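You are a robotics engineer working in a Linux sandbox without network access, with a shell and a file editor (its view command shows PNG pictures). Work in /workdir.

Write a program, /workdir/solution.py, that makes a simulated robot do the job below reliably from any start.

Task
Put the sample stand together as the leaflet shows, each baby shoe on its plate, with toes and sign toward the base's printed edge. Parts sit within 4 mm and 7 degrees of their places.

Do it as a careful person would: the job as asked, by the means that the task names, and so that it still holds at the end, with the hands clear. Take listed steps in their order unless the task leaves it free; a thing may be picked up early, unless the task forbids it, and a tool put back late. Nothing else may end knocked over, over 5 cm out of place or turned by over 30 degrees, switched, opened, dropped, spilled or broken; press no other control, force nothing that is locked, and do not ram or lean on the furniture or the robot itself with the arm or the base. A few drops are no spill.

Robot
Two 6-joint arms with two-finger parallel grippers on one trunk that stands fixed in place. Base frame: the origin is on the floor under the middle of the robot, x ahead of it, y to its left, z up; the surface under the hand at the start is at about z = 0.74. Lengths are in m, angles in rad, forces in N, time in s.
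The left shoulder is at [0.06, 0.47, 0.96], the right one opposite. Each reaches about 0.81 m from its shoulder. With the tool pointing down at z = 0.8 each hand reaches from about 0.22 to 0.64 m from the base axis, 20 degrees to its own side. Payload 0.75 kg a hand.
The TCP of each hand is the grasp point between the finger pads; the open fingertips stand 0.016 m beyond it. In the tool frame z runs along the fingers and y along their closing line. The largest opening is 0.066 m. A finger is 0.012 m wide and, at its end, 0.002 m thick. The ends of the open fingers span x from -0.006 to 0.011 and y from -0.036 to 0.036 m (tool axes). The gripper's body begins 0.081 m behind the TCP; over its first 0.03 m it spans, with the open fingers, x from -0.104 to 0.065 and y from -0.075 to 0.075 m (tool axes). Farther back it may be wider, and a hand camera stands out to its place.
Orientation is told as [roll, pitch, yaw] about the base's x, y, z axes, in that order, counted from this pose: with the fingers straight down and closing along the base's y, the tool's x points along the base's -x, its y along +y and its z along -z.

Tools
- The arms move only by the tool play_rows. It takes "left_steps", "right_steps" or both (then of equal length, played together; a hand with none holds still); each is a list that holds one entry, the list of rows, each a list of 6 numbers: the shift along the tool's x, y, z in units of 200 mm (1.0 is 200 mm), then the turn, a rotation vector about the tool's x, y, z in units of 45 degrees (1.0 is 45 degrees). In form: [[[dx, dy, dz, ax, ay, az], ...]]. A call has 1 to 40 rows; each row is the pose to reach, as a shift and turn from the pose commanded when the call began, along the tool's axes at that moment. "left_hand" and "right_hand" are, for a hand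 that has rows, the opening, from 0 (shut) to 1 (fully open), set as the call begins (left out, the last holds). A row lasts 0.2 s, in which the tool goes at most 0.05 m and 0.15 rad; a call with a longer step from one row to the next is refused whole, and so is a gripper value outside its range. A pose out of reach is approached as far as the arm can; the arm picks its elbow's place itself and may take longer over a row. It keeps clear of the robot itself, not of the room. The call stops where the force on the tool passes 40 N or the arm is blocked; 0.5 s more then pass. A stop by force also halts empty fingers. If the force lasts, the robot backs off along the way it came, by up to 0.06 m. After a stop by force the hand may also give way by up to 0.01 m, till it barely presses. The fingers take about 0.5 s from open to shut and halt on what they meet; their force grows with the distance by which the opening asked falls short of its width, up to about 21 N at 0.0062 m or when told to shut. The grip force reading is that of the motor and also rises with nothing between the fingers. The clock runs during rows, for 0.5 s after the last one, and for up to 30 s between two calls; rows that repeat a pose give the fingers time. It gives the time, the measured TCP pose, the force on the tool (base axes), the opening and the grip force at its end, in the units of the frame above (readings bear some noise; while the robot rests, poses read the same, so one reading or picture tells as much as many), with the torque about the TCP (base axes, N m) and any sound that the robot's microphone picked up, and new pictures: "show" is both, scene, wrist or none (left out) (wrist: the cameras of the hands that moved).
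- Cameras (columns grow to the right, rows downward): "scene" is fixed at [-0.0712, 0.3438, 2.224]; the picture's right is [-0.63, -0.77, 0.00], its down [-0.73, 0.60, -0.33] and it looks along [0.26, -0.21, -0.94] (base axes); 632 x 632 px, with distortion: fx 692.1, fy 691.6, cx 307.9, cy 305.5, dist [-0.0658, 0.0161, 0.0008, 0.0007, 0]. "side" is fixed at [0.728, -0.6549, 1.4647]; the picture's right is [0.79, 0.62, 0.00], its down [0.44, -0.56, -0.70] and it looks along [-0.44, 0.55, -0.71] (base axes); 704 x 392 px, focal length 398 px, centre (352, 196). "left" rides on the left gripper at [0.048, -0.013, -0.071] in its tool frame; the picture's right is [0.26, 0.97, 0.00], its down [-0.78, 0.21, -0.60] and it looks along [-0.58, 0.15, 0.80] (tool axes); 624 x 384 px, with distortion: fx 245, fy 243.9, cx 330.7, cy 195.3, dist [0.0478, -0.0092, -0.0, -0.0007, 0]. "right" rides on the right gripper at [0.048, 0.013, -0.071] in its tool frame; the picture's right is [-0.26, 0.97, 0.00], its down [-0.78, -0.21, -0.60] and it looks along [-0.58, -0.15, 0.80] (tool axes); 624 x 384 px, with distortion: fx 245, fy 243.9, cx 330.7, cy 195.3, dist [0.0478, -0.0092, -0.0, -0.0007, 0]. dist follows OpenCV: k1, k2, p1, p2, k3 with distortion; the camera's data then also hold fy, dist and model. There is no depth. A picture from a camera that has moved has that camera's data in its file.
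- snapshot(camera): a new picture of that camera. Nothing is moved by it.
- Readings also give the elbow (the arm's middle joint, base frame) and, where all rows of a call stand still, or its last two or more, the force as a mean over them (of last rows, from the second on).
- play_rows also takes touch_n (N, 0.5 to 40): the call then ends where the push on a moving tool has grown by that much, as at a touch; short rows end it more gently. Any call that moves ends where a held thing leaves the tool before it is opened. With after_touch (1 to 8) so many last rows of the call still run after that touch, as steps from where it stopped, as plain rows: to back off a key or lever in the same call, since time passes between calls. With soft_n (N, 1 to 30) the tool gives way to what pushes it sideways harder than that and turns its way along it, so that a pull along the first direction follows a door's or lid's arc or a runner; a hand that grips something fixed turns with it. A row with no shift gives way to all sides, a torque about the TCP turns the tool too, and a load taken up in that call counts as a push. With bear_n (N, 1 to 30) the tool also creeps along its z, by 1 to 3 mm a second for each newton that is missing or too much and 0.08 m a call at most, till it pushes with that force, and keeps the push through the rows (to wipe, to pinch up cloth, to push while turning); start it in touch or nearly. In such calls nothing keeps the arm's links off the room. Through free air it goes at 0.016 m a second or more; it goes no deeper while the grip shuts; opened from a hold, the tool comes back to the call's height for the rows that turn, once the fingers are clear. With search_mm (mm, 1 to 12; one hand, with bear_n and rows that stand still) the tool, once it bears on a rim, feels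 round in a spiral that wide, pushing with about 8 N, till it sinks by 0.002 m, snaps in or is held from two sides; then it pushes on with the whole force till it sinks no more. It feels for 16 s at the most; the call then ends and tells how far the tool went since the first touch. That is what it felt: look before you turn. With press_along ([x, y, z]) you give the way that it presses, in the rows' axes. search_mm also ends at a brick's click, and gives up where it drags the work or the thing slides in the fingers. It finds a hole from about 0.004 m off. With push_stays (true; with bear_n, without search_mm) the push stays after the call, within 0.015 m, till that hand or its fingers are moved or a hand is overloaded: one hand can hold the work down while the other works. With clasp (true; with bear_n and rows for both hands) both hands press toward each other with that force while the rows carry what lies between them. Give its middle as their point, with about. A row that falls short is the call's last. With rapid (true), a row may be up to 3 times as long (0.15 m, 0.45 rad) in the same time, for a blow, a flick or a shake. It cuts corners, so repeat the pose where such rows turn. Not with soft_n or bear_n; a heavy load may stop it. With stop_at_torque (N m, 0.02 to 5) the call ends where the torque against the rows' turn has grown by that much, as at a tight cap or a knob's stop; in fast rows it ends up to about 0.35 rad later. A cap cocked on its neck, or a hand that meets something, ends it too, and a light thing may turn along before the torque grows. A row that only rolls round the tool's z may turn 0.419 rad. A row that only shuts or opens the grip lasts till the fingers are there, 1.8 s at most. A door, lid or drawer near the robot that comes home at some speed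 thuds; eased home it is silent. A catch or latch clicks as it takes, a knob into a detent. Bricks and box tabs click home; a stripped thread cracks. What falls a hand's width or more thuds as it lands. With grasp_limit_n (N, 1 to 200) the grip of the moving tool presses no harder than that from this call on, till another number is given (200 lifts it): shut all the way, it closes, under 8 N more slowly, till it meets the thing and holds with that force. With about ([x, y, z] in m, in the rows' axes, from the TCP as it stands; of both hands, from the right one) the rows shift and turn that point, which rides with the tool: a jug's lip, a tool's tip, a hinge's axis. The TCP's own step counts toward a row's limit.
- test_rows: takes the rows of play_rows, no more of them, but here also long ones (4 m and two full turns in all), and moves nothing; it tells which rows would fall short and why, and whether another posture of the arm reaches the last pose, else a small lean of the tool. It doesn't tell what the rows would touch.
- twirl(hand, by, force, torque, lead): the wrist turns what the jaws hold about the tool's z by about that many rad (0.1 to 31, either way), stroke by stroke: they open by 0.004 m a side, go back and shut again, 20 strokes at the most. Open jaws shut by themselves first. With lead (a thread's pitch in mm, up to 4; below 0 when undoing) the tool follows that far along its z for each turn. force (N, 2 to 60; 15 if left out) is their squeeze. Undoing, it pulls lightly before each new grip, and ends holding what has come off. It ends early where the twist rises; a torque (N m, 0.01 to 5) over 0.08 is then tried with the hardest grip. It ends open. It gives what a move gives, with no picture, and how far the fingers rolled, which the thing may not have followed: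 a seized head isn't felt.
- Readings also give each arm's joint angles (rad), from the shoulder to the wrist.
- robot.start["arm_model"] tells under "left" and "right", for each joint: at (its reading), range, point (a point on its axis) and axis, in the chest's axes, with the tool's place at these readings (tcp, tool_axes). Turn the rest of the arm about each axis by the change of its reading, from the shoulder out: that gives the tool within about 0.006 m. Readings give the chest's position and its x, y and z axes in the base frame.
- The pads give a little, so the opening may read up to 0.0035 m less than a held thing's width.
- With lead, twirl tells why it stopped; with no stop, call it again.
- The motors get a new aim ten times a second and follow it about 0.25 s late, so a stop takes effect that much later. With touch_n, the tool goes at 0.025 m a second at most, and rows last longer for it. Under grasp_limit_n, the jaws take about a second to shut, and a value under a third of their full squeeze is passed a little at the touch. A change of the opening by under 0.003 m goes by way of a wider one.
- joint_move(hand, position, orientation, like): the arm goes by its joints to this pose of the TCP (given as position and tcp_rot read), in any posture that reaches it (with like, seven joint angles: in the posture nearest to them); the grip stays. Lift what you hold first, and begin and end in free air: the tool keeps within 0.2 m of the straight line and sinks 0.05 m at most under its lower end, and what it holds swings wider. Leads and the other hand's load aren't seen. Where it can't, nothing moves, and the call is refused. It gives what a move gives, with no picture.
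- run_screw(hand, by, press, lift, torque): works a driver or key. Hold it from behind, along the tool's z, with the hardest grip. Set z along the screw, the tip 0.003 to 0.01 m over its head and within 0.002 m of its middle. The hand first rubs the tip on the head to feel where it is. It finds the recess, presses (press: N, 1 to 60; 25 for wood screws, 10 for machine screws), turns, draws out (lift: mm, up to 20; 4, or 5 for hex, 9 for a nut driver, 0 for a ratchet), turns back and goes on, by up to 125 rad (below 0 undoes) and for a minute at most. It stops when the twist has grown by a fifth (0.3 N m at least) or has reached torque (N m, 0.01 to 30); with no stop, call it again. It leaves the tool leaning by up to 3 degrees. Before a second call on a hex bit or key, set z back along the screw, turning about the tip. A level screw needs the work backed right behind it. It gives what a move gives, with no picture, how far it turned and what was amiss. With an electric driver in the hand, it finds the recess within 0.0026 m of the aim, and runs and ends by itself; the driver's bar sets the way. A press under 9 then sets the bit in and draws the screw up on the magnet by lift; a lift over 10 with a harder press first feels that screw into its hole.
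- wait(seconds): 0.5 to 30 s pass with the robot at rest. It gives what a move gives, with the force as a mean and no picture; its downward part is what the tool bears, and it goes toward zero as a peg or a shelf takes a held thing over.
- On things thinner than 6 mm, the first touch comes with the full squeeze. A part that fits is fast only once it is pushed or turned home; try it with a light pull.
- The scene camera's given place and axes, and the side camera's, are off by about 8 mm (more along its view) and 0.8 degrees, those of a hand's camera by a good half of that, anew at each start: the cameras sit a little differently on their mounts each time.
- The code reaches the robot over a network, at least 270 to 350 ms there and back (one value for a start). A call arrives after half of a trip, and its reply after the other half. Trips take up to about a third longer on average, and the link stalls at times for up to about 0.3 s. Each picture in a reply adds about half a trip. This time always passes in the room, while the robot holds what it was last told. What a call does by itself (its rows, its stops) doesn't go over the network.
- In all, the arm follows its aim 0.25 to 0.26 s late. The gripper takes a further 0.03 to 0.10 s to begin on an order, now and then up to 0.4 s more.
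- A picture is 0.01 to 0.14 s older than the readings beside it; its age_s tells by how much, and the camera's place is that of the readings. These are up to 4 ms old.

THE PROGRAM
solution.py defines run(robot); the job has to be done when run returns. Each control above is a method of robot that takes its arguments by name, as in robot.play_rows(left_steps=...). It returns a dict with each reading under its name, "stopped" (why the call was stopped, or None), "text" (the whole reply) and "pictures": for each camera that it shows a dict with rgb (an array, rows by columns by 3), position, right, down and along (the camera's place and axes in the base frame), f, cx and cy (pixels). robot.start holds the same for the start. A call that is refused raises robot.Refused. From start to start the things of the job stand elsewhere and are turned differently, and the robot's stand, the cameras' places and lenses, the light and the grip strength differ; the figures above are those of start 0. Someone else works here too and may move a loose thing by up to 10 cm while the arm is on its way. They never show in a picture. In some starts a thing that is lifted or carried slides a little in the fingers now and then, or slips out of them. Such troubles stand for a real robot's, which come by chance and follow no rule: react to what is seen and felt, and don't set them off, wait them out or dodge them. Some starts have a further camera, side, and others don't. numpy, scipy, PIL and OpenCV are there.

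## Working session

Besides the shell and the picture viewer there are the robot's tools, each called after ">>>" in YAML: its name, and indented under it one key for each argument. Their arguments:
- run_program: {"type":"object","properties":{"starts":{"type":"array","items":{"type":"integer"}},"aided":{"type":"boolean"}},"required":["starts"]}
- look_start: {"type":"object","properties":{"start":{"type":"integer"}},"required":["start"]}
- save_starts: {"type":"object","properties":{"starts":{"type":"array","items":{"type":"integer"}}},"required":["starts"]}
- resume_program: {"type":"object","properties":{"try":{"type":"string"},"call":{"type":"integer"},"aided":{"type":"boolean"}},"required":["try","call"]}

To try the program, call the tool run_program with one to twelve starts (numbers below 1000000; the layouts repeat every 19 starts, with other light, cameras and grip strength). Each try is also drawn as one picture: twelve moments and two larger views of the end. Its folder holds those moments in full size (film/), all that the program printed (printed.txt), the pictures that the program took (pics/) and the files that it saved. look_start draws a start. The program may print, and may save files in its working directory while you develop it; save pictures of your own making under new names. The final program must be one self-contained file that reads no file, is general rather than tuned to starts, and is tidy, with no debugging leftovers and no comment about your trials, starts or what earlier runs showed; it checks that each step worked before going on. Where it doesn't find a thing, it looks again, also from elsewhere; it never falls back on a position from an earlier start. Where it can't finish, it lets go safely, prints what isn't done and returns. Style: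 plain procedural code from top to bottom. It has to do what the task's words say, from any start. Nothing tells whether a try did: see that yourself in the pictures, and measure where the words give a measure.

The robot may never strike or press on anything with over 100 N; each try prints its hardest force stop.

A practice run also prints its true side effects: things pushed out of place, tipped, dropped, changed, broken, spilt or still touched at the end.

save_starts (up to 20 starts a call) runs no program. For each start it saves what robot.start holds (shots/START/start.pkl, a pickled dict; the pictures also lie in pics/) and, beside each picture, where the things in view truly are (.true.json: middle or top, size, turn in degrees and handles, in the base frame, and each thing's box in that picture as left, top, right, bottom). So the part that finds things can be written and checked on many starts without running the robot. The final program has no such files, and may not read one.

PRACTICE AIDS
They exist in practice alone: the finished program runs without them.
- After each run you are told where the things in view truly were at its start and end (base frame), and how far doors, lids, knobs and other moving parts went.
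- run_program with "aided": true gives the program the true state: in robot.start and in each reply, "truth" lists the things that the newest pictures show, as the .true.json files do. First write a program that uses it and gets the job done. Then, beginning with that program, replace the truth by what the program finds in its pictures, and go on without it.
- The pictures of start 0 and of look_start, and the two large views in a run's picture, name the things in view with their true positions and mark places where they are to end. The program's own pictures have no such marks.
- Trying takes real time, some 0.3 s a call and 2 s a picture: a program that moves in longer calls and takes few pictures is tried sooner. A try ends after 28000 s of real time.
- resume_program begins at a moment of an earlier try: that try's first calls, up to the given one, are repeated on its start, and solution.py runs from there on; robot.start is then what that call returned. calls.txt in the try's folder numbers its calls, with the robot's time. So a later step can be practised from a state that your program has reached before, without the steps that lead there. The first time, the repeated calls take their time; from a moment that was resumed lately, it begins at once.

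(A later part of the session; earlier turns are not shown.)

```bash
cd /workdir; cat src/e_find.py src/f_motion.py src/g_room.py
```

```text
# ---------------------------------------------------------------- finding things

TABLE_AREA = np.array([(0.19, -0.62), (0.93, 1.0)])
UPRIGHT = np.eye(4)
STANDS_AT = {"sign": 0.006}


def rests_of(kind):
    """How a thing may lie once it has fallen: on the table or on the base."""
    if "post" in kind:
        lying = [shift(y=SHAPES[kind].high[2] / 2) @ turn(X, np.pi / 2)]
    elif "shoe" in kind:
        lying = [turn(Y, side * angle) @ shift(z=-0.03) for side in (-1, 1) for angle in (1.7, 2.4)]
    else:
        lying = {"plate": [turn(X, 0.045) @ turn(Y, np.pi)], "sign": [turn(X, -np.pi / 2) @ shift(z=-0.035)]}.get(kind, [])
    lying = [shift(z=-apply(rest, SHAPES[kind].corners)[:, 2].min()) @ rest for rest in lying]
    return [shift(z=STANDS_AT.get(kind, 0))] + lying + [shift(z=BASE_TOP) @ rest for rest in [UPRIGHT] + lying[:2] if lying]


def add_thing(name, kind):
    thing = WORLD.things[name] = add_node(name, None, np.eye(4), spread(1e-3, 1e-3))
    thing.kind, thing.shape, thing.known, thing.placed, thing.seen = kind, SHAPES[kind], False, False, None
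    thing.troubles = thing.puts = thing.misses = thing.shunned = thing.sightings = 0
    return thing


def middle(thing):
    return apply(where(thing), (thing.shape.low + thing.shape.high)[None] / 2)[0]


def known_depths(view, eye, colour):
    """For each pixel, how far one sees past the known things; nowhere past those of this colour."""
    rays = view.camera.rays @ eye[:3, :3].T
    depth = np.full(len(rays), 9.0)
    for thing in WORLD.things.values():
        if thing.known and thing.kind != "leaflet":
            carried = view.camera.parent and rides_on(thing, view.camera.parent)
            frame = inverse(eye @ relative(thing, view.camera) if carried else where(thing))
            bounds = np.array([(thing.shape.low, thing.shape.high)])
            start, ways = apply(frame, eye[None, :3, 3])[0], rays @ frame[:3, :3].T
            near = np.flatnonzero(enter_boxes(bounds, start, ways, 0.003) < 9)
            enter = enter_boxes(thing.shape.boxes, start, ways[near], 0.003)
            depth[near] = np.minimum(depth[near], np.where((enter < 9) & (thing.shape.colour == colour), 0, enter))
    return cv2.resize(depth.reshape(view.camera.grid).astype(np.float32), None, fx=COARSE, fy=COARSE)


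def colour_evidence(views, colour):
    return [(view, view_pose(view), likeness(smooth(view) ** (1 / GAMMA), view.camera, colour).astype(np.float32),
             known_depths(view, view_pose(view), colour)) for view in views]


def colour_layer(evidence, points):
    """How far the views agree that these points have the colour."""
    total, weight = 0.003, 0.01
    for view, eye, like, depth in evidence:
        seen = apply(inverse(eye), points)
        pixels, distance = project(view.camera, seen), np.linalg.norm(seen, axis=-1)
        clear = (seen[..., 2] > 0.03) & (pixels > 1).all(-1) & (pixels < view.camera.size - 2).all(-1)
        clear &= (sample(view.hidden, pixels) < 0.1) & (sample(depth, pixels) > distance - 0.006)
        share = clear * np.minimum(1, (0.3 / distance) ** 2)
        total, weight = total + share * sample(like, pixels), weight + share
    return (total / weight).astype(np.float32)


def likely_places(shape, rest, evidence, area, count):
    """Poses at which a shape, resting like this on the table, best fills a patch of its colour."""
    corners = apply(rest, shape.corners)
    radius, foot, top = np.hypot(*corners[:, :2].T).max(), max(corners[:, 2].min(), 0), corners[:, 2].max()
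    cell = 0.008 if radius > 0.15 else 0.004
    xs, ys = [np.arange(low - radius - 0.02, high + radius + 0.02, cell) for low, high in area.T]
    half = int(radius / cell) + 5
    heights = list(foot + (top - foot) * np.array([0.1, 0.37, 0.63, 0.9] if top - foot > 0.04 else [0.7]))
    heights += [top + 0.015] * int(top - foot > 0.04)
    layers = [colour_layer(evidence, np.stack(np.meshgrid(xs, ys, [TABLE + z]), -1)[:, :, 0]) for z in heights]
    patch = np.stack(np.meshgrid(*[np.arange(-half, half + 1) * cell] * 2, [0.0]), -1)[:, :, 0]
    cuts = []
    for z in heights:
        local = apply(inverse(rest), patch + Z * min(z, top - 0.003))
        inside = np.min([(local @ p[:, :3].T + p[:, 3]).max(-1) for p in shape.planes], 0) < cell / 2
        cuts.append(inside.astype(np.float32))
    yaws, scores = np.arange(0, 360, 10 if radius > 0.03 else 30), []
    for yaw in yaws:
        spin, score = cv2.getRotationMatrix2D((half, half), -float(yaw), 1), 0
        for z, layer, cut in zip(heights, layers, cuts):
            inside = cv2.warpAffine(cut, spin, cut.shape)
            ring = cv2.dilate(inside, np.ones((9, 9))) - cv2.dilate(inside, np.ones((3, 3)))
            kernel = -inside / (inside.sum() + 1e-6) / 2 if z > top else inside / (inside.sum() + 1e-6) - ring / (ring.sum() + 1e-6)
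            score = score + cv2.filter2D(layer, -1, kernel)
        scores.append(score / min(len(heights), 4))
    scores = np.array(scores)
    scores[:, (ys < area[0, 1]) | (ys > area[1, 1])] = scores[:, :, (xs < area[0, 0]) | (xs > area[1, 0])] = 0
    places, gap = [], int(np.clip(radius * 0.4, 0.02, 0.06) / cell)
    for _ in range(count):
        k, row, column = np.unravel_index(scores.argmax(), scores.shape)
        if scores[k, row, column] < 0.12:
            break
        places.append((scores[k, row, column], shift(xs[column], ys[row], TABLE) @ turn(Z, np.radians(yaws[k])), rest))
        scores[:, max(row - gap, 0):row + gap + 1, max(column - gap, 0):column + gap + 1] = 0
    return places


def remember():
    return WORLD.cov.copy(), [(n, n.parent, (n.error if n.side else n.local).copy(), n.side and n.q) for n in WORLD.nodes]


def recall(memory):
    WORLD.cov = memory[0].copy()
    for node, parent, value, q in memory[1]:
        node.parent = parent
        if node.side:
            node.error, node.q = value.copy(), q
        else:
            node.local = value.copy()


def track_in(views, thing):
    """Measure a thing in earlier views. Gives how well it fits them, from 0 to 1."""
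    now = {arm.side: arm.q for arm in WORLD.arms.values()}
    fitted, size = 0.0, 4.0
    for view in views:
        if view.camera.parent:
            set_joints(view.camera.parent, view.q)
        seen = track(view, thing)
        if seen is not None:
            share = min(thing.fit.size, 40)
            fitted, size = fitted + share * thing.fit.support * (1 if seen else 0.5), size + share
    for side, q in now.items():
        set_joints(WORLD.arms[side], q)
    return fitted / size


def best_views(views, shape, place, count):
    """The views that show most of a shape at this place."""
    worth = []
    for view in views:
        points = apply(inverse(view_pose(view)) @ place, shape.edges[::7, :3])
        clear = in_frame(view.camera, points) & (sample(view.hidden, project(view.camera, points)[None])[0] < 0.1)
        worth.append(clear.mean() ** 2 / np.linalg.norm(points.mean(0)))
    return [views[k] for k in np.argsort(worth)[::-1][:count] if worth[k] > 0.15]


def face_sign(sign, views):
    """Turn the sign round if its purple face shows on the side taken for its back."""
    grid, front = np.array([(x, 0, z) for x in np.linspace(-0.065, 0.065, 9) for z in np.linspace(0.02, 0.064, 5)]), 0
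    for view in views:
        placed = inverse(view_pose(view)) @ where(sign)
        pixels = project(view.camera, apply(placed, grid))[None]
        clear = in_frame(view.camera, apply(placed, grid)) & (sample(view.hidden, pixels)[0] < 0.1)
        like = likeness(sample(view.rgb, pixels)[0].astype(np.float32), view.camera, "sign")
        eye = inverse(placed)[:3, 3] - grid.mean(0)
        front -= (like - 0.3) @ clear * eye[1] / np.linalg.norm(eye) ** 3
    if front < 0:
        change = np.eye(len(WORLD.cov))
        change[sign.at, sign.at] = adjoint(turn(Z, np.pi))
        sign.local, WORLD.cov = sign.local @ turn(Z, np.pi), change @ WORLD.cov @ change.T


def locate(thing, views, area=TABLE_AREA, fallen=False):
    """Search views for a thing and take in the best place that holds up. False if none does."""
    was_known, thing.known = thing.known, False
    evidence, rests = colour_evidence(views, thing.shape.colour), rests_of(thing.kind)[:None if fallen else 1]
    places = [p for rest in rests for p in likely_places(thing.shape, rest, evidence, area, 3)]
    places = sorted(places, key=lambda p: -p[0])[:2 + len(rests)]
    before, best = remember(), (NEEDED_SUPPORT[thing.shape.colour] + 0.08, None)
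    for score, spot, rest in places:
        chosen, upright = best_views(views, thing.shape, spot @ rest, 3), rest[2, 2] > 0.99
        spins = (0, 180)
        if upright and "post" in thing.kind:
            spins = range(0, 180 if thing.kind == "sign post" else 90, 30)
        for spin in np.radians(spins):
            relocate(thing, None, spot @ turn(Z, spin) @ rest, spread(0, 0))
            lean, height = (0.002, 0.004 if thing.kind in POST_LENGTH else 0.0003) if upright else (0.12, 0.005)
            swing, slide = 0.15 if "post" in thing.kind else 0.08, 0.012 if thing.kind == "base" else 0.005
            loosen(thing, spread((lean, lean, swing), (slide, slide, height)), inverse(rest))
            support = track_in(chosen, thing) + 0.3 * (score - places[0][0])
            if support > best[0]:
                best = support, remember()
            recall(before)
    thing.support, thing.known = best[0], was_known or bool(best[1])
    if best[1]:
        recall(best[1])
        thing.misses = 0
        if thing.kind == "sign":
            face_sign(thing, views)
    return bool(best[1])


def track_all(views, thing):
    """Measure a thing in the views just taken, and note whether it is there. Gives how well it fits."""
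    verdicts, support = [], 0
    for view in views:
        if np.linalg.norm(middle(thing) - where(view.camera)[:3, 3]) < (0.6 if thing.kind == "base" else 0.42):
            verdicts.append(track(view, thing))
            support += thing.fit.support if verdicts[-1] else 0
    thing.sightings = verdicts.count(True)
    thing.seen = True if thing.sightings else False if False in verdicts else None
    return support


def track_afresh(views, thing, guesses, sigmas, about=UPRIGHT, loyalty=None):
    """Measure a thing that may have moved, from several guesses at its pose in its parent.

    With loyalty, it is taken not to have moved unless a guess fits better by that much.
    """
    before, best = remember(), (0, None)
    trials = [(guess, sigmas, 0) for guess in guesses] + [(thing.local, 0 * sigmas, loyalty)] * (loyalty is not None)
    for guess, looseness, bonus in trials:
        thing.local = guess
        loosen(thing, looseness, about)
        support = track_all(views, thing)
        if support and support + bonus > best[0]:
            best = support + bonus, remember(), thing.fit, thing.sightings
        recall(before)
    if best[1]:
        recall(best[1])
        thing.fit, thing.sightings, thing.seen, thing.misses = *best[2:], True, 0
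    return bool(best[1])


def locate_leaflet(leaflet, view):
    """Find the leaning sheet in the scene picture: it is the patch with dark print on white."""
    grey = view.rgb.astype(np.float32).mean(2)
    paper = cv2.morphologyEx(grey, cv2.MORPH_CLOSE, np.ones((7, 7)))
    ink = cv2.GaussianBlur((grey < 0.8 * paper).astype(np.float32), (0, 0), 4)
    clear = view.hidden < 0.1
    bright = np.clip(paper / np.percentile(paper[clear & (ink > 0.1)], 85) * 4 - 2.8, 0, 1)
    like = np.where(clear, cv2.GaussianBlur(bright * (0.35 + np.minimum(ink * 8, 0.65)), (0, 0), 1.5), 0.3).astype(np.float32)
    grid = np.array([(x, y, 0) for x in np.linspace(-1.1, 1.1, 12) for y in np.linspace(-1.14, 1.14, 9)])
    inside = np.abs(grid).max(1) < 1
    points, weight = apply(SHEET, grid * (0.21, 0.1485, 0) + (0, 0.1485, 0)), np.where(inside, 1 / inside.sum(), -0.7 / (~inside).sum())
    centre, span = np.array([0.7, 0.2, -np.pi / 2]), np.array([0.3, 0.9, 0.8])
    for batches in (15, 2, 1, 1):
        x, y, yaw = (centre + span * RANDOM.uniform(-1, 1, (2000 * batches, 3))).T
        places = shift(x, y, TABLE) @ turn(Z, yaw)
        scores = np.concatenate([sample(like, project(view.camera, apply(inverse(view.eye) @ some, points))) @ weight
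                                 for some in np.split(places, batches)])
        centre, span = np.array([x, y, yaw])[:, scores.argmax()], np.minimum(span / 2, (0.05, 0.05, 0.2))
    leaflet.support = scores.max()
    if scores.max() > 0.3:
        relocate(leaflet, None, places[scores.argmax()], spread((0.005, 0.002, 0.05), (0.02, 0.02, 0.001)))
        leaflet.known = True
        track(view, leaflet)
    return leaflet.known
# ---------------------------------------------------------------- moving the arms
# The joints are soft and stick, so each is aimed past its goal by the lag that it has
# shown in that direction. The shoulder's lag grows with the reach.

OPENING = 0.066
JOINT_LAG = np.array([(-0.002, -0.027, -0.015, -0.003, -0.004, -0.0035), (0.002, -0.003, 0.0005, 0.003, 0.004, 0.0035)])


class Trouble(Exception):
    """A step didn't work, and may be tried again."""


class Defeat(Exception):
    """The job can't be finished."""


def read_pose(reply, side):
    return pose(Rotation.from_euler("xyz", reply[side + "_tcp_rot"]).as_matrix(), reply[side + "_position"]) @ TOOL_DOWN


def note(reply):
    for side, arm in WORLD.arms.items():
        set_joints(arm, solve(side, read_pose(reply, side)))
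        arm.width = reply[side + "_grip_width"]
    return reply


def lag_scale(arm, q):
    frames = links(arm.side, q)
    out = [np.hypot(*(frames[j][:2, 3] - SHOULDER[arm.side][:2])) for j in (2, 3, 6)]
    return np.array([1, 0.25 + 0.75 * np.dot(out, (0.35, 0.5, 0.15)) / 0.35, 1, 1, 1, 1])


def play(arm, aims, **extra):
    """Send joint aims as rows, in as many calls as it takes."""
    poses = [arm.aim]
    for aim in aims:
        poses += list(straight(poses[-1], forward(arm.side, aim), 0.048, 0.14))
    for first in range(1, len(poses), 40):
        part, last = poses[first:first + 40], first + 40 >= len(poses)
        twists = [to_twist(inverse(arm.aim) @ p) for p in part]
        rows = [[*map(float, t[3:] / 0.2), *map(float, t[:3] / (np.pi / 4))] for t in twists]
        options = {key: value for key, value in extra.items() if last or key != "show"}
        reply = note(WORLD.robot.play_rows(**{arm.side + "_steps": [rows]}, **options))
        arm.aim = part[-1]
        if reply["stopped"]:
            arm.aim, arm.in_step = read_pose(reply, arm.side), False
            raise Trouble(f"the {arm.name} was stopped: {reply['stopped']}")
    return reply


def follow(arm, path, opening=None, rest=2, free=True, **extra):
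    """Lead the arm through true joint angles. In free air, learn from where it arrives."""
    q, aims = arm.q, []
    lead = solve(arm.side, arm.aim) - q
    way = np.zeros(6)
    for goal in np.asarray(path) - joint_error(arm):
        low, high = arm.lag * lag_scale(arm, goal)
        way = np.sign(goal - q) * (np.abs(goal - q) > 0.0003)
        idle = np.clip(lead, 0.8 * low + 0.2 * high, 0.2 * low + 0.8 * high)
        lead = np.where(way > 0, high, np.where(way < 0, low, idle))
        aims.append(goal + lead)
        q = np.where(way != 0, goal, q)
    if opening is not None:
        extra[arm.side + "_hand"] = float(np.clip(opening / OPENING, 0, 1))
    reply = play(arm, aims + aims[-1:] * rest, **extra)
    if free:
        miss = np.clip(goal - arm.q, -0.006, 0.006) / lag_scale(arm, goal)
        arm.lag += 0.25 * miss * (np.array([way < 0, way > 0]) + 0.3 * (way != 0))
        arm.lag[1] = np.maximum(arm.lag[1], arm.lag[0] + 0.4 * (JOINT_LAG[1] - JOINT_LAG[0]))
    return reply


def glide(arm, goals, step=0.01, **options):
    """Move the hand in straight lines through these poses."""
    poses = [where(arm)]
    for goal in goals:
        poses += list(straight(poses[-1], goal, step, min(0.1, step * 8)))
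    path = solve(arm.side, np.array(poses[1:]))
    if joint_room(path).min() < -0.12:
        raise Trouble(f"the {arm.name} can't reach")
    return follow(arm, path, **options)


def settle(arm, goal, point=0 * Z, within=0.0004, tries=5, **options):
    """Bring the hand to a pose, and go on correcting till a point of it is on the spot."""
    for _ in range(tries):
        glide(arm, [goal], **options)
        miss = apply(where(arm), point[None])[0] - apply(goal, point[None])[0]
        if np.hypot(*miss[:2]) < within and abs(miss[2]) < within * 2.5:
            break


def set_fingers(arm, opening, **extra):
    """Open or shut the fingers with the arm at ease."""
    aim = arm.q + arm.lag.mean(0) * lag_scale(arm, arm.q)
    return play(arm, [aim] * 5, **{arm.side + "_hand": float(np.clip(opening / OPENING, 0, 1))}, **extra)


def get_in_step(arm):
    """After a stop the robot's aim isn't known: give it one in absolute terms."""
    aim = forward(arm.side, arm.q + arm.lag.mean(0) * lag_scale(arm, arm.q))
    angles = Rotation.from_matrix((aim @ TOOL_DOWN)[:3, :3]).as_euler("xyz")
    try:
        note(WORLD.robot.joint_move(hand=arm.side, position=aim[:3, 3].tolist(), orientation=angles.tolist()))
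    except WORLD.robot.Refused as refusal:
        print(f"the {arm.name} keeps its last aim: {refusal}")
    arm.aim, arm.in_step = aim, True


# ---------------------------------------------------------------- keeping clear

# Rows of z, radius, y and the xs of balls that fill one finger of the shut hand (mm).
FINGER_BALLS = np.array([(x, y, z, r) for z, r, y, xs in [
    (13.5, 2, 1.6, (0.3, 3.5, 6.8)), (7, 3, 3.3, (-1.7, 2.8, 7.3)), (-1, 4.2, 5.4, (-3.5, 2, 7.7)),
    (-10, 6, 8.2, (-5, 1.4, 7.8)), (-22, 8.2, 11.6, (-7.5, 8)), (-37, 11, 16, (-10, 8.5)),
    (-54, 12, 18, (-16, -1, 13)), (-72, 12, 19, (-21, -6, 9))] for x in xs]) / 1000
BODY_BALLS = np.array([(0, y, -106, 27) for y in (-50, -17, 17, 50)] + [
    (52, 10, -86, 25), (52, -10, -86, 25), (-78, 10, -110, 33), (-78, -10, -110, 33), (-45, 0, -118, 32),
    (35, 0, -115, 30), (0, 0, -145, 42), (0, 0, -195, 45)]) / 1000
PARKED = {"left": np.array([0.25, -0.5, 1.9, 0, 1.3, 0]), "right": np.array([-0.25, -0.5, 1.9, 0, 1.3, 0])}


def hand_balls(width):
    finger = FINGER_BALLS + (0, width / 2, 0, 0)
    return np.vstack([finger, finger * (1, -1, 1, 1), BODY_BALLS])


def skin(shape):
    """Small balls on a shape's edges."""
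    points = shape.edges[:, :3]
    points = points[np.unique(np.floor(points / 0.012), axis=0, return_index=True)[1]]
    return np.c_[points, np.full(len(points), 0.002)]


def robot_balls(side, q, width, load=None):
    """Centres (one set for each posture) and radii of balls that cover an arm and its load."""
    balls = hand_balls(width) if load is None else np.vstack([hand_balls(width), load])
    centres, radii = arm_balls(side, q)
    return np.concatenate([apply(forward(side, q), balls[:, :3]), centres[..., 2:13, :]], -2), np.r_[balls[:, 3], radii[2:13]]


def load_of(arm):
    held = [t for t in WORLD.things.values() if t.parent is arm]
    return np.c_[apply(held[0].local, skin(held[0].shape)[:, :3]), skin(held[0].shape)[:, 3]] if held else None


def obstacles(*left_out):
    """Boxes, with their frames, of the furniture and of all that is known and not in a hand."""
    found = [(PEDESTAL, np.eye(4))] + WORLD.unknown
    for thing in WORLD.things.values():
        if thing.known and not chain(thing)[-1].side and not any(thing is t for t in left_out):
            found.append((LEAFLET_STEPS if thing.kind == "leaflet" else thing.shape.boxes, where(thing)))
    return found


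LEAFLET_STEPS = np.array([[(-0.216, -0.1 + 0.135 * k / 9, 0), (0.216, 0.2, 0.27 * (k + 1) / 9)] for k in range(9)])


def box_gaps(points, boxes):
    beyond = np.maximum(boxes[:, 0] - points[..., None, :], points[..., None, :] - boxes[:, 1])
    return (np.linalg.norm(np.maximum(beyond, 0), axis=-1) + np.minimum(beyond.max(-1), 0)).min(-1)


def clearance(centres, radii, blocks, table=True):
    """For each set of balls, the least gap to the blocks and the table, up to 0.06 m."""
    gaps = np.minimum(centres[..., 2] - radii - TABLE if table else 1 + 0 * centres[..., 2], 0.06)
    radii = np.broadcast_to(radii, gaps.shape)
    for boxes, frame in blocks:
        bounds = apply(frame, box(*np.array([boxes[:, 0].min(0), boxes[:, 1].max(0)]).T))
        near = centres[..., 2] - radii < bounds[:, 2].max() + 0.06
        for axis in (0, 1):
            near &= np.abs(centres[..., axis] - bounds[:, axis].mean()) - radii < np.ptp(bounds[:, axis]) / 2 + 0.06
        if near.any():
            gaps[near] = np.minimum(gaps[near], box_gaps(apply(inverse(frame), centres[near]), boxes) - radii[near])
    return gaps.min(-1)


def ball_gaps(centres, radii, others, other_radii):
    square = (centres**2).sum(-1)[..., None] + (others**2).sum(-1)[..., None, :] - 2 * centres @ np.swapaxes(others, -1, -2)
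    return (np.sqrt(np.maximum(square, 0)) - radii[:, None] - other_radii).min((-1, -2))


def other_arm(arm):
    return WORLD.arms[SIDES[arm.side == "left"]]


def free_room(arm, q, width, blocks):
    """The clearance of an arm, with its load, in these postures."""
    other = other_arm(arm)
    centres, radii = robot_balls(arm.side, q, width, load_of(arm))
    theirs = robot_balls(other.side, true_joints(other), other.width, load_of(other))
    gaps = clearance(centres, radii, blocks)
    if np.linalg.norm(centres[:, 0] - theirs[0][0], axis=-1).min() < 0.45:
        gaps = np.minimum(gaps, ball_gaps(centres, radii, *theirs))
    return gaps


def travel_length(side, a, b):
    ends = robot_balls(side, np.array([a, b]), 0.03)[0]
    return np.linalg.norm(ends[0] - ends[1], axis=-1).max() + 0.06 * np.abs(a - b).max()


def between(side, a, b, step):
    return np.linspace(a, b, int(travel_length(side, a, b) / step) + 2)[1:]


def plan_travel(arm, goal, width):
    """Postures to pass through on a clear way to the goal; it keeps wide of things where it can."""
    start, blocks = true_joints(arm), obstacles()
    ends = forward(arm.side, np.array([start, goal]))
    stops = [start, goal]
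    for end in ends:
        inward = unit((SHOULDER[arm.side] - end[:3, 3]) * (1, 1, 0))
        stops += [solve(arm.side, pose(position=inward * back + Z * up) @ end)
                  for back, up in ((0, 0.04), (0, 0.09), (0.03, 0.15), (0.06, 0.22), (0.12, 0.28), (0.08, 0.06))]
        stops += [solve(arm.side, end @ shift(z=-back)) for back in (0.05, 0.12)]
    for share in np.linspace(0, 1, 5):
        mean = start + (goal - start) * share
        stops += [np.r_[mean[0], lift, bend, 0, 1.3, mean[5]] for lift, bend in ((-0.3, 1.8), (0.1, 1.3), (-0.6, 1.9))]
    stops = np.array(stops)
    room = free_room(arm, stops, width, blocks)
    usable = np.r_[True, True, (room[2:] > 0.008) & (joint_room(stops[2:]) > 0)]
    stops, room = stops[usable], room[usable]
    balls = robot_balls(arm.side, stops, width)[0][:, ::4]
    cost = np.linalg.norm(balls[:, None] - balls, axis=-1).max(-1) + 0.06 * np.abs(stops[:, None] - stops).max(-1) + 0.03
    checked = set()
    while True:
        total, before = dijkstra(np.where(np.isfinite(cost), cost, 0), indices=1, return_predecessors=True)
        if not np.isfinite(total[0]):
            return None
        route = [0]
        while route[-1] != 1:
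            route.append(before[route[-1]])
        legs = [leg for leg in zip(route, route[1:]) if frozenset(leg) not in checked]
        if not legs:
            return stops[route]
        for i, j in legs:
            checked.add(frozenset((i, j)))
            way = between(arm.side, stops[i], stops[j], 0.012)
            gaps = free_room(arm, way, width, blocks)
            gone = np.linspace(0, 1, len(way) + 1)[1:] * len(way) * 0.012
            least = np.minimum(np.minimum(room[i] - 0.002 + 0.1 * gone, room[j] - 0.002 + 0.1 * (gone[-1] - gone)), 0.012)
            cost[i, j] = cost[j, i] = np.inf if (gaps < least).any() else cost[i, j] + 0.15 * np.sum((1 - gaps / 0.06) ** 2)


def travel(arm, goal, opening=None, **options):
    """Take the hand to a pose, or the arm to a posture, by a clear way."""
    goal = solve(arm.side, goal) if goal.ndim == 2 else goal
    route = plan_travel(arm, goal, max(arm.width, opening or 0))
    if route is None or joint_room(goal) < -0.12:
        raise Trouble(f"no clear way for the {arm.name}")
    path = [q for a, b in zip(route, route[1:]) for q in between(arm.side, a, b, 0.04)]
    if len(path) > 1:
        path = [(route[0] * 2 + path[0]) / 3] + path[:-1] + [(path[-2] + 2 * path[-1]) / 3, path[-1]]
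    return follow(arm, path, opening, **options)
```

```bash
cd /workdir; cat src/h_look.py src/i_plan.py
```

```text
# ---------------------------------------------------------------- looking


def take_view(arm, reply=None):
    return make_view(arm.camera, (reply or WORLD.robot.snapshot(camera=arm.side))["pictures"][arm.side])


def scene_view():
    return make_view(WORLD.cameras["scene"], WORLD.robot.snapshot(camera="scene")["pictures"]["scene"])


def look(arm, reply=None, skip=None):
    """Take a picture with a hand's camera, and the other's if that watches; measure all that is near."""
    views = ([take_view(other_arm(arm))] if arm.watched else []) + [take_view(arm, reply)]
    eye = where(arm.camera)[:3, 3]
    for thing in sorted(WORLD.things.values(), key=lambda t: np.linalg.norm(middle(t) - eye) - (t.kind == "base")):
        thing.seen = None
        if thing.known and thing is not skip and thing.kind != "block":
            track_all(views, thing)
            thing.misses = 0 if thing.seen else thing.misses + (thing.seen is False)
            if thing.kind == "base" and thing.sightings == len(views) == 1:
                balance_white(views[0], thing)
    return views


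def shows(arm, tcp, points, width):
    """For hand poses and points in the room: whether the camera would see them, and from how far."""
    seen = apply(inverse(tcp @ arm.camera.local), points)
    clear = in_frame(arm.camera, seen, 8)
    clear[clear] = enter_fingers(arm.camera.local, width, seen[clear], 0.002) > 1
    return clear, np.linalg.norm(seen, axis=-1)


def unblocked(arm, tcp, points, subjects):
    """Whether neither the other arm nor a thing hides these points, which lie on the subjects."""
    eye, other = (tcp @ arm.camera.local)[:3, 3], other_arm(arm)
    rays = points - eye
    behind = enter_balls(*robot_balls(other.side, true_joints(other), other.width), eye, unit(rays))
    return (behind > np.linalg.norm(rays, axis=1)) & (enter_things(blockers_of(*subjects), eye, rays) > 1)


def choose_viewpoint(arm, points, distances, worth, subjects, judge):
    """A posture from which the camera sees as many of the points as it can; None if there is none.

    judge gives a factor for each posture and its line of sight.
    """
    count = 3000
    worth = np.broadcast_to(worth, len(points)) / np.broadcast_to(worth, len(points)).sum()
    targets = points[RANDOM.choice(len(points), count, p=worth)]
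    tcp = turn(Z, RANDOM.uniform(-np.pi, np.pi, count)) @ turn(Y, RANDOM.normal(0.1, 0.5, count))
    tcp = tcp @ turn(X, RANDOM.normal(0, 0.3, count)) @ TOOL_DOWN
    sight = (tcp @ arm.camera.local)[:, :3, :3] @ unit(np.array([0, -0.35, 1]))
    tcp[:, :3, 3] = targets - sight * RANDOM.uniform(*distances, (count, 1)) - tcp[:, :3, :3] @ arm.camera.local[:3, 3]
    q = solve(arm.side, tcp)
    keep = np.flatnonzero((joint_room(q) > 0.1) & (sight[:, 2] < -0.3))[:250]
    if len(keep):
        keep = keep[free_room(arm, q[keep], arm.width, obstacles()) > 0.035]
    if not len(keep):
        return None
    q, tcp = q[keep], tcp[keep]
    clear, distance = shows(arm, tcp, points, arm.width)
    value = clear * worth * np.minimum(1, distances[1] / distance) ** 3
    value *= ((1 - 0.04 * np.abs(q - true_joints(arm)).max(1)) * judge(q, sight[keep]))[:, None]
    best = np.argsort(-value.sum(1))[:40]
    value = np.array([value[k] @ unblocked(arm, tcp[k], points, subjects) for k in best])
    return q[best[value.argmax()]] if value.max() > 0 else None


def look_at(arm, points, distances, earlier, worth=1.0, subjects=()):
    """Look at points from another side than in the earlier views. Gives the new views."""
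    postures = np.reshape([view.q for view in earlier if view.camera is arm.camera], (-1, 1, 6))
    novelty = lambda q, sight: np.prod(1 - 0.6 * np.exp(-np.sum((q - postures) ** 2, -1) / 0.8), 0)
    q = choose_viewpoint(arm, points, distances, worth, subjects, novelty)
    return [] if q is None else look(arm, travel(arm, q, show="wrist", rest=3))


def edge_points(thing, count=60):
    return apply(where(thing), thing.shape.edges[::len(thing.shape.edges) // count + 1, :3])


def watch(arm, part, seated, mate):
    """Bring the other hand's camera to where it sees a held part and its mate, across the fingers."""
    watcher, hand = other_arm(arm), seated @ inverse(part.local)
    ahead, radii = robot_balls(arm.side, solve(arm.side, np.array([hand, hand @ shift(z=-0.1)])), OPENING, load_of(arm))

    def judge(q, sight):
        balls = robot_balls(watcher.side, q, watcher.width)
        gaps = np.min([ball_gaps(*balls, centres, radii) for centres in ahead], 0)
        return (gaps > 0.055) * (0.3 + np.abs(sight @ hand[:3, 1]))

    groups = [apply(seated @ inverse(where(part)), edge_points(part)), edge_points(mate, 120)]
    worth = [np.exp(-np.linalg.norm(points - seated[:3, 3], axis=1) / 0.06) for points in groups]
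    worth = np.concatenate([share / share.sum() for share in worth])
    q = choose_viewpoint(watcher, np.vstack(groups), (0.17, 0.26), worth, (part, mate), judge)
    if q is None:
        q = choose_viewpoint(watcher, np.vstack(groups), (0.26, 0.38), worth, (part, mate), judge)
    if q is not None and plan_travel(watcher, q, watcher.width) is not None:
        travel(watcher, q, rest=3)
        arm.watched = True


def table_points(area, step=0.04):
    return np.stack(np.meshgrid(*[np.arange(low, high, step) for low, high in area.T], [TABLE + 0.02]), -1).reshape(-1, 3)


def survey(area, count, arms, distances=(0.25, 0.42)):
    """Pictures that between them cover an area of the table."""
    points, views = table_points(area), []
    worth = np.ones(len(points))
    for arm in arms:
        reach = np.hypot(*(points - SHOULDER[arm.side])[:, :2].T)
        for _ in range(count):
            views += look_at(arm, points, distances, views, worth * np.where(reach < 0.8, 1, 0.02))
            clear, distance = shows(arm, where(arm), points, arm.width)
            worth *= 1 - 0.7 * clear * np.minimum(1, distances[1] / distance) ** 3
        if len(arms) > 1:
            park(arm)
    return views


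def get_ready(robot):
    """Set up the filter, learn how each camera sits on its hand, and park the arms."""
    WORLD.robot, WORLD.cov, WORLD.nodes = robot, np.zeros((0, 0)), []
    WORLD.arms, WORLD.cameras, WORLD.things = {}, {}, {}
    # Till things are found, the hands stay above the tallest part and, farther out, the leaflet.
    WORLD.unknown = [(np.array([[(x, -1, 0), (2, y, z)]]), UPRIGHT) for x, y, z in ((0.2, 1.2, 0.93), (0.6, 0.3, 1.01))]
    for side in SIDES:
        arm = WORLD.arms[side] = add_arm(side, solve(side, read_pose(robot.start, side)))
        arm.camera, arm.lag = add_camera(side, robot.start["pictures"][side], arm), JOINT_LAG.copy()
        arm.width, arm.near, arm.watched = robot.start[side + "_grip_width"], False, False
    for side, arm in WORLD.arms.items():
        get_in_step(arm)
        inward = unit((SHOULDER[side] - where(arm)[:3, 3]) * (1, 1, 0)) * 0.06
        glide(arm, [shift(*inward[:2], max(1.06 - where(arm)[2, 3], 0)) @ where(arm)], 0.03)
        good = 0
        for k, opening in enumerate((0.035, OPENING) * 3):
            posture = PARKED[side] + (0, 0.3, -0.2, 0, -0.2 * (k // 2), 0.3 * (k // 2))
            good += track_fingers(arm, travel(arm, posture, opening, show="wrist", rest=5)["pictures"][side])
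            if good >= 2 and opening == OPENING:
                break
        else:
            raise Trouble(f"the {side} camera doesn't show the fingers")


def find_everything():
    """Look the table over till every thing is found."""
    base, leaflet = add_thing("base", "base"), add_thing("leaflet", "leaflet")
    for name in ["sign", "block", *SHOE_PLATES, *PLATE_POSTS, "long post", "medium post", "short post", "rack", "sign post"]:
        add_thing(name, "plate" if name in PLATE_POSTS else name)
    wanted = [thing for thing in WORLD.things.values() if thing.kind not in ("block", "leaflet")]
    arms, views = list(WORLD.arms.values()), []
    add_camera("scene", WORLD.robot.start["pictures"]["scene"], None)
    for attempt in range(4):
        views += survey(TABLE_AREA + [(0.04, 0.1), (-0.08, -0.08)], 3 if attempt else 5, arms)
        if not base.known:
            guess_white(views)
        if not base.known and locate(base, views):
            for arm in arms:
                views += look_over(arm, base, 2)
                park(arm)
            for view in best_views(views, base.shape, where(base), len(views)):
                if track_in([view], base) > 0.3:
                    balance_white(view, base)
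        if base.known and not leaflet.known:
            view = scene_view()
            if track(view, base):
                balance_white(view, base)
            if locate_leaflet(leaflet, view):
                track_in(best_views(views, leaflet.shape, where(leaflet), 3), leaflet)
        for thing in wanted:
            if base.known and not thing.known and locate(thing, views):
                track_in(best_views(views, thing.shape, where(thing), 6)[3:], thing)
                place_block(thing)
        if all(thing.known or (thing.kind == "rack" and attempt) for thing in wanted):
            break
    else:
        raise Trouble("not found: " + ", ".join(thing.name for thing in wanted if not thing.known))
    WORLD.unknown = [] if leaflet.known else WORLD.unknown[1:]
    WORLD.table_spots = np.array([middle(thing)[:2] for thing in wanted if thing.known])


def riders_of(thing):
    return [t for t in WORLD.things.values() if t is not thing and rides_on(t, thing)]


def find_again(thing, fallen=False):
    """Search for a thing that isn't where it was: round about there first, then farther and farther."""
    near, views, blind = middle(thing)[:2], [], WORLD.unknown
    arms = sorted(WORLD.arms.values(), key=lambda arm: np.linalg.norm(SHOULDER[arm.side][:2] - near))
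    top = max(apply(where(t), t.shape.corners)[:, 2].max() for t in [thing] + riders_of(thing))
    for reach, count, lookers in ((0.13, 2, 1), (0.2, 3, 1), (0.35, 3, 2), (1.5, 5, 2)):
        area = np.clip([near - reach, near + reach], *TABLE_AREA)
        WORLD.unknown = blind + [(np.array([[(*near - 0.12, 0), (*near + 0.12, TABLE + 0.08 if fallen else top)]]), UPRIGHT)]
        try:
            make_way(arms[0])
            views += survey(area, count, arms[:lookers], (0.17, 0.3) if reach < 0.3 else (0.25, 0.42))
        finally:
            WORLD.unknown = blind
        views += [scene_view()] if lookers > 1 else []
        if locate(thing, views, area, fallen or reach > 0.15):
            place_block(thing)
            return True
    return False


def park(arm):
    arm.watched = other_arm(arm).watched = False
    if np.abs(true_joints(arm) - PARKED[arm.side]).max() > 0.1:
        travel(arm, PARKED[arm.side])


def make_way(arm):
    park(other_arm(arm))


def look_over(arm, thing, count, distances=(0.2, 0.4)):
    views = []
    for _ in range(count):
        views += look_at(arm, edge_points(thing), distances, views, subjects=(thing,))
    return views


def place_block(sign):
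    """The block that the sign stands in is right under it."""
    if sign.kind == "sign" and where(sign)[2, 2] > 0.95 and where(sign)[2, 3] < TABLE + 0.015:
        block = WORLD.things["block"]
        block.local, block.known = shift(z=TABLE - where(sign)[2, 3]) @ where(sign), True


# ---------------------------------------------------------------- what goes where

PLATE_POSTS = {"low plate": "short post", "middle plate": "medium post", "high plate": "long post"}
SHOE_PLATES = {"yellow shoe": "low plate", "pink shoe": "middle plate", "blue shoe": "high plate"}
STEPS = [list(POST_LENGTH), ["sign post"], list(PLATE_POSTS), list(SHOE_PLATES), ["sign"]]


def seat_of(name):
    """The thing that a part is placed against when the stand is done, and the part's pose in it."""
    base, to_print = WORLD.things["base"], turn(Z, np.pi)
    if name in HOLES:
        return base, shift(*HOLES[name], HOLE_FLOOR)
    if name in PLATE_POSTS:
        post = PLATE_POSTS[name]
        return base, shift(*HOLES[post], HOLE_FLOOR + POST_LENGTH[post] - SOCKET_DEPTH) @ to_print
    if name == "sign":
        post = WORLD.things["sign post"]
        return post, shift(z=SLOT_FLOOR) @ (np.eye(4) if relative(post, base)[0, 0] > 0 else to_print)
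    return WORLD.things[SHOE_PLATES[name]], shift(y=0.0007, z=PLATE_TOP)


def symmetries(kind):
    if kind in POST_LENGTH:
        spins = turn(Z, np.arange(4) * np.pi / 2)
        return np.vstack([spins, spins @ shift(z=POST_LENGTH[kind]) @ turn(X, np.pi)])
    return turn(Z, np.arange(2 if kind == "sign post" else 1) * np.pi)


def goals_of(name):
    host, seat = seat_of(name)
    return where(host) @ seat @ symmetries(WORLD.things[name].kind)


# ---------------------------------------------------------------- grips

PINCH = np.array([0.003, 0, 0.008])
PITCHES = np.radians([*range(-70, 71, 10), *range(90, 271, 20)])
SLANT_PITCHES = np.radians([-30, -10, 10, 25, 40, 45, 50, 55, 60, 65, 70])
LIFT, HOVER = 0.04, 0.05


def slants(swings, rolls):
    return [(a * s, b * r) for a in swings for b in rolls for s in {1, -1 if a else 1} for r in {1, -1 if b else 1}]


def grip_spots(kind):
    """The opening to come with, and rows of point, heading, width, cost and slants (swing and roll, degrees)."""
    across, square, any_way = np.pi / 2, [(0, 0)], slants((0, 15, 30, 45), (0,))
    if kind in POST_LENGTH:
        return 0.036, [((0, 0, POST_LENGTH[kind] - down), heading, POST, cost, ways) for heading in (0, across)
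                       for down, cost, ways in ((0.016, 0, square), (0.005, 1.0, any_way))]
    if kind == "sign post":
        return 0.036, [((0, 0, z), heading, POST, cost, ways) for heading in (0, across)
                       for z, cost, ways in ((0.1, 0, square), (0.135, 0.15, any_way), (0.168, 0.5, square))]
    if kind == "plate":
        return OPENING, [((0, -0.012, 0.0165), across, 0.051, 0, slants((0, 10), (0, 8))),
                         ((0, -0.026, 0.0165), across, 0.05, 0.3, slants((0, 15), (0, 8))),
                         ((0, -0.046, 0.0185), across, 0.05, 1.0, slants((0, 15, 30), (0, 11)))]
    if kind == "sign":
        return 0.03, [((x, 0, 0.052), 0, 0.005, (x / 0.06) ** 2, slants((0, 8, 16), (0, 7, 14)) if abs(x) > 0.03 else square)
                      for x in (-0.062, -0.04, -0.02, 0, 0.02, 0.04, 0.062)]
    return OPENING, [((0, -0.026, 0.032), across, 0.044, 0, slants((0, 15), (0, 12))),
                     ((0, -0.04, 0.032), across, 0.043, 0.3, slants((0, 25), (0, 12))),
                     ((0, 0.032, 0.017), across, 0.054, 1.5, square)]


def hand_gaps(shape, hands, width):
    """For hand poses in a shape's frame: the gap from each of the hand's balls to the shape."""
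    balls = hand_balls(width)
    centres = apply(hands, balls[:, :3])
    return np.min([(centres @ p[:, :3].T + p[:, 3]).max(-1) for p in shape.planes], 0) - balls[:, 3]


def backed_off(hands, distance):
    return hands @ shift(z=-distance)


def stand_off(shape, hands, opening):
    """How far back along its fingers a hand is well clear of the shape."""
    distances = np.arange(0.04, 0.131, 0.015)
    clear = np.array([hand_gaps(shape, backed_off(hands, d), opening).min(-1) > 0.016 for d in distances])
    return np.where(clear.any(0), distances[clear.argmax(0)], np.inf)


def make_grips(kind):
    """Poses of the hand in a part's frame: to come at, and once it holds.

    A slanted grip only serves to bring an awkward part to a better spot, except on the sign,
    which the fingers turn square.
    """
    shape, (opening, spots), rows = SHAPES[kind], grip_spots(kind), []
    for point, heading, width, cost, ways in spots:
        for (swing, roll), flip in [(way, flip) for way in np.radians(ways) for flip in (0, np.pi)]:
            slanted = bool(swing or roll)
            pitches = SLANT_PITCHES if slanted else PITCHES
            spot, lean = shift(*point) @ turn(Z, heading + flip), turn(Y, -pitches) @ TOOL_DOWN @ shift(*-PINCH)
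            hands = spot @ turn(Z, swing) @ turn(X, roll) @ lean
            held, rough = (spot @ lean, False) if kind == "sign" else (hands, slanted)
            shut = hand_gaps(shape, held, width + 0.008 * rough)
            fits = (shut.min(-1) > -0.0025) & (shut[:, -len(BODY_BALLS):].min(-1) > 0.004)
            fits &= np.min([hand_gaps(shape, backed_off(hands, d), opening).min(-1) for d in (0, 0.02, 0.04)], 0) > 0.001
            backs = stand_off(shape, hands, opening)
            # The camera has to see a post's foot, so there the hand should lean to the camera's side.
            blind = np.minimum(pitches - 0.35, 0) / 0.6 if "post" in kind else np.minimum(pitches, 0) / 1.5
            costs = cost + np.minimum(blind**2, 3) + 0.3 * np.minimum(np.abs(pitches - 0.3), 1.5) ** 2
            slant = slanted + 2 * abs(swing) + 5 * abs(roll)
            rows += [(hands[k], held[k], width, costs[k], slant, rough, backs[k]) for k in np.flatnonzero(fits & (backs < 1))]
    if kind in POST_LENGTH:
        over = symmetries(kind)[-1]
        rows += [(over @ hand, over @ held, *rest) for hand, held, *rest in rows]
    hand, held, width, cost, slant, rough, back = map(np.array, zip(*rows))
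    return Bag(hand=hand, held=held, width=width, cost=cost, slant=slant, rough=rough, back=back,
               index=np.arange(len(rows)), opening=opening)


def some_grips(grips, chosen):
    return Bag(**{key: value if key == "opening" else value[chosen] for key, value in vars(grips).items()})


# ---------------------------------------------------------------- planning carries


def grip_costs(arm, places, grips, blocks, lift=LIFT, least=0.003, coming=False):
    """For each place of a part and each grip: how awkward it is for the arm to come, hold and lift."""
    hands = places[:, None] @ (grips.hand if coming else grips.held)
    cost = np.full(hands.shape[:2], np.inf)
    near = joint_room(solve(arm.side, hands)) > 0.012
    hands, back = hands[near], np.broadcast_to(grips.back, near.shape)[near]
    q = solve(arm.side, np.array([hands, backed_off(hands, back / 2), backed_off(hands, back), shift(z=lift) @ hands]))
    room = np.where(np.abs(q - q[0]).max((0, 2), initial=0) < 1, joint_room(q).min(0), -1)
    gaps = np.where(room > 0, 0.06, -1)
    if blocks and (room > 0).any():
        gaps[room > 0] = clearance(*robot_balls(arm.side, q[:, room > 0], grips.opening), blocks).min(0)
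    awkward = 2 * np.maximum(1 - room / 0.33, 0) ** 2 + 2 * np.maximum(1 - gaps / 0.016, 0) ** 2
    cost[near] = np.where(gaps > least, awkward, np.inf)
    return cost


def table_places(part, blocks):
    """Free poses for a part, upright, among the spots where things stood at first."""
    dice, count = np.random.default_rng(part.troubles), 2500
    hull = ConvexHull(WORLD.table_spots).equations
    spots = dice.uniform(WORLD.table_spots.min(0), WORLD.table_spots.max(0), (count, 2))
    places, balls = shift(*spots.T, TABLE) @ turn(Z, dice.uniform(-np.pi, np.pi, count)), skin(part.shape)
    free = clearance(apply(places, balls[:, :3]), balls[:, 3], blocks, table=False) > 0.018
    free &= (spots @ hull[:, :2].T + hull[:, 2]).max(1) < 0.01
    far = np.linalg.norm(spots - (0.3, 0.45 if middle(part)[1] > 0.2 else 0.0), axis=1) + dice.uniform(0, 0.3, count)
    return places[free][np.argsort(far[free])[:140]]


def air_places(part):
    dice, count = np.random.default_rng(part.troubles), 600
    spots = dice.uniform((0.3, -0.15, 0.93), (0.48, 0.1, 1.08), (count, 3))
    tilts = Rotation.from_rotvec(dice.normal(0, 1, (count, 3)) * dice.choice([0.25, 1.2], (count, 1))).as_matrix()
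    return pose(tilts, spots) @ turn(Z, dice.uniform(-np.pi, np.pi, count))


def sharing_costs(grips, air):
    """For a hand's grip and the other hand's: how awkward it is to pass the part from one to the other."""
    fingers = [(3, side * (grips.opening * 500 + y), z, r) for side in (-1, 1)
               for y, z, r in ((2, 10, 7), (6, -4, 11), (12, -25, 17), (18, -60, 27))]
    balls = np.vstack([np.array(fingers) / 1000, BODY_BALLS])
    centres = apply(grips.held, balls[:, :3])
    gaps = np.array([ball_gaps(c, balls[:, 3], centres, balls[:, 3]) for c in centres])
    both = np.full(gaps.shape, np.inf)
    for left, right in zip(*air):
        both = np.minimum(both, left[:, None] + right)
    costs = 4 + 3 * np.maximum(1 - gaps / 0.025, 0) + grips.cost / 2
    return np.where((gaps > 0.008) & (grips.slant == 0), costs, np.inf) + np.array([both, both.T])


def passing_place(part, giver, grips, aloft, blocks):
    """The best of these poses in the air for passing a part from the first grip to the second."""
    costs = sum(grip_costs(arm, aloft, some_grips(grips, [k]), blocks, 0, 0.025)[:, 0]
                for k, arm in enumerate((giver, other_arm(giver))))
    balls = skin(part.shape)
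    costs[clearance(apply(aloft, balls[:, :3]), balls[:, 3], blocks) < 0.035] = np.inf
    return aloft[np.argmin(costs - aloft[:, 2, 2] / 2 + 3 * aloft[:, 2, 3])] if costs.min() < np.inf else None


def holder_of(part):
    return part.parent if part.parent and part.parent.side else None


def next_step(part, goals):
    """The first step of the cheapest way to bring a part to one of these poses.

    The step is "pick" (with grip), or with the part in hand "seat" (at the goal with this
    index), "put" (at a place on the table) or "pass" (at a place, to the other hand's grip).
    It is None if there is no way.
    """
    grips, blocks, arms = WORLD.grips[part.kind], obstacles(part), list(WORLD.arms.values())
    holder = holder_of(part)
    if holder:
        grips = some_grips(grips, np.r_[part.grip.index, np.flatnonzero(grips.slant == 0)])
        grips.held[0] = inverse(part.local)
        start = np.full((2, len(grips.cost)), np.inf)
        start[SIDES.index(holder.side), 0] = 0
    else:
        start = np.array([grip_costs(arm, where(part)[None], grips, blocks, coming=True)[0] for arm in arms])
        start += grips.cost + grips.slant + part.shunned
        chosen = np.union1d(np.flatnonzero(grips.slant == 0), np.argsort(start)[:, :25])
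        grips, start = some_grips(grips, chosen), start[:, chosen]
    seat = np.array([grip_costs(arm, goals, grips, blocks, HOVER) for arm in arms]) + np.where(grips.rough, np.inf, grips.cost)
    options = [seat.min(1)]
    if (start + options[0]).min() > (5 if holder else 3.5) and start.min() < np.inf:
        places, aloft = table_places(part, blocks) if part.kind != "sign" else goals[:0], air_places(part)
        put = np.array([grip_costs(arm, places, grips, blocks) for arm in arms]) + grips.cost / 2
        shared = sharing_costs(grips, [grip_costs(arm, aloft, grips, None, 0) for arm in arms])
        for _ in range(3):
            rest = np.min(options, 0)
            onward = (put + (rest + grips.slant)[:, None]).min((0, 2), initial=np.inf)
            by_table = put + onward[:, None] + 2 + (part.kind == "sign post") + part.puts
            by_hand = shared + rest[::-1, None]
            options = [options[0], by_table.min(1, initial=np.inf), by_hand.min(2)]
    total = start + np.array(options)
    way, side, index = np.unravel_index(total.argmin(), total.shape)
    step = Bag(what=("seat", "put", "pass")[way] if holder else "pick", arm=arms[side], cost=total.min())
    if step.cost == np.inf:
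        step.what = None
    elif step.what == "pick":
        step.grip = some_grips(grips, index)
    elif step.what == "seat":
        step.index = seat[side, :, 0].argmin()
    elif step.what == "put":
        step.place = places[by_table[side, :, 0].argmin()]
    else:
        for taken in np.argsort(by_hand[side, 0])[:12]:
            step.grip, step.place = some_grips(grips, taken), passing_place(part, holder, some_grips(grips, [0, taken]), aloft, blocks)
            if step.place is not None and by_hand[side, 0, taken] < np.inf:
                return step
        step.what = None
    return step


def easiest(names):
    """Of the parts that a step leaves free in their order, the one to do next, and its first step."""
    things = WORLD.things
    pairs = [(name, names[0] if name in PLATE_POSTS else name) for name in names]
    best = None
    for rank, (name, role) in enumerate(pairs):
        step = next_step(things[name], goals_of(role))
        worth = step.cost + 0.7 * rank * (name in SHOE_PLATES)
        if best is None or worth < best[0]:
            best = worth, name, role, step
        if worth < 1.5:
            break
    _, name, role, step = best
    # The plates are all alike: whichever is easiest goes on the lowest free post.
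    things[name], things[role] = things[role], things[name]
    things[name].name, things[role].name = name, role
    return things[role], step
```

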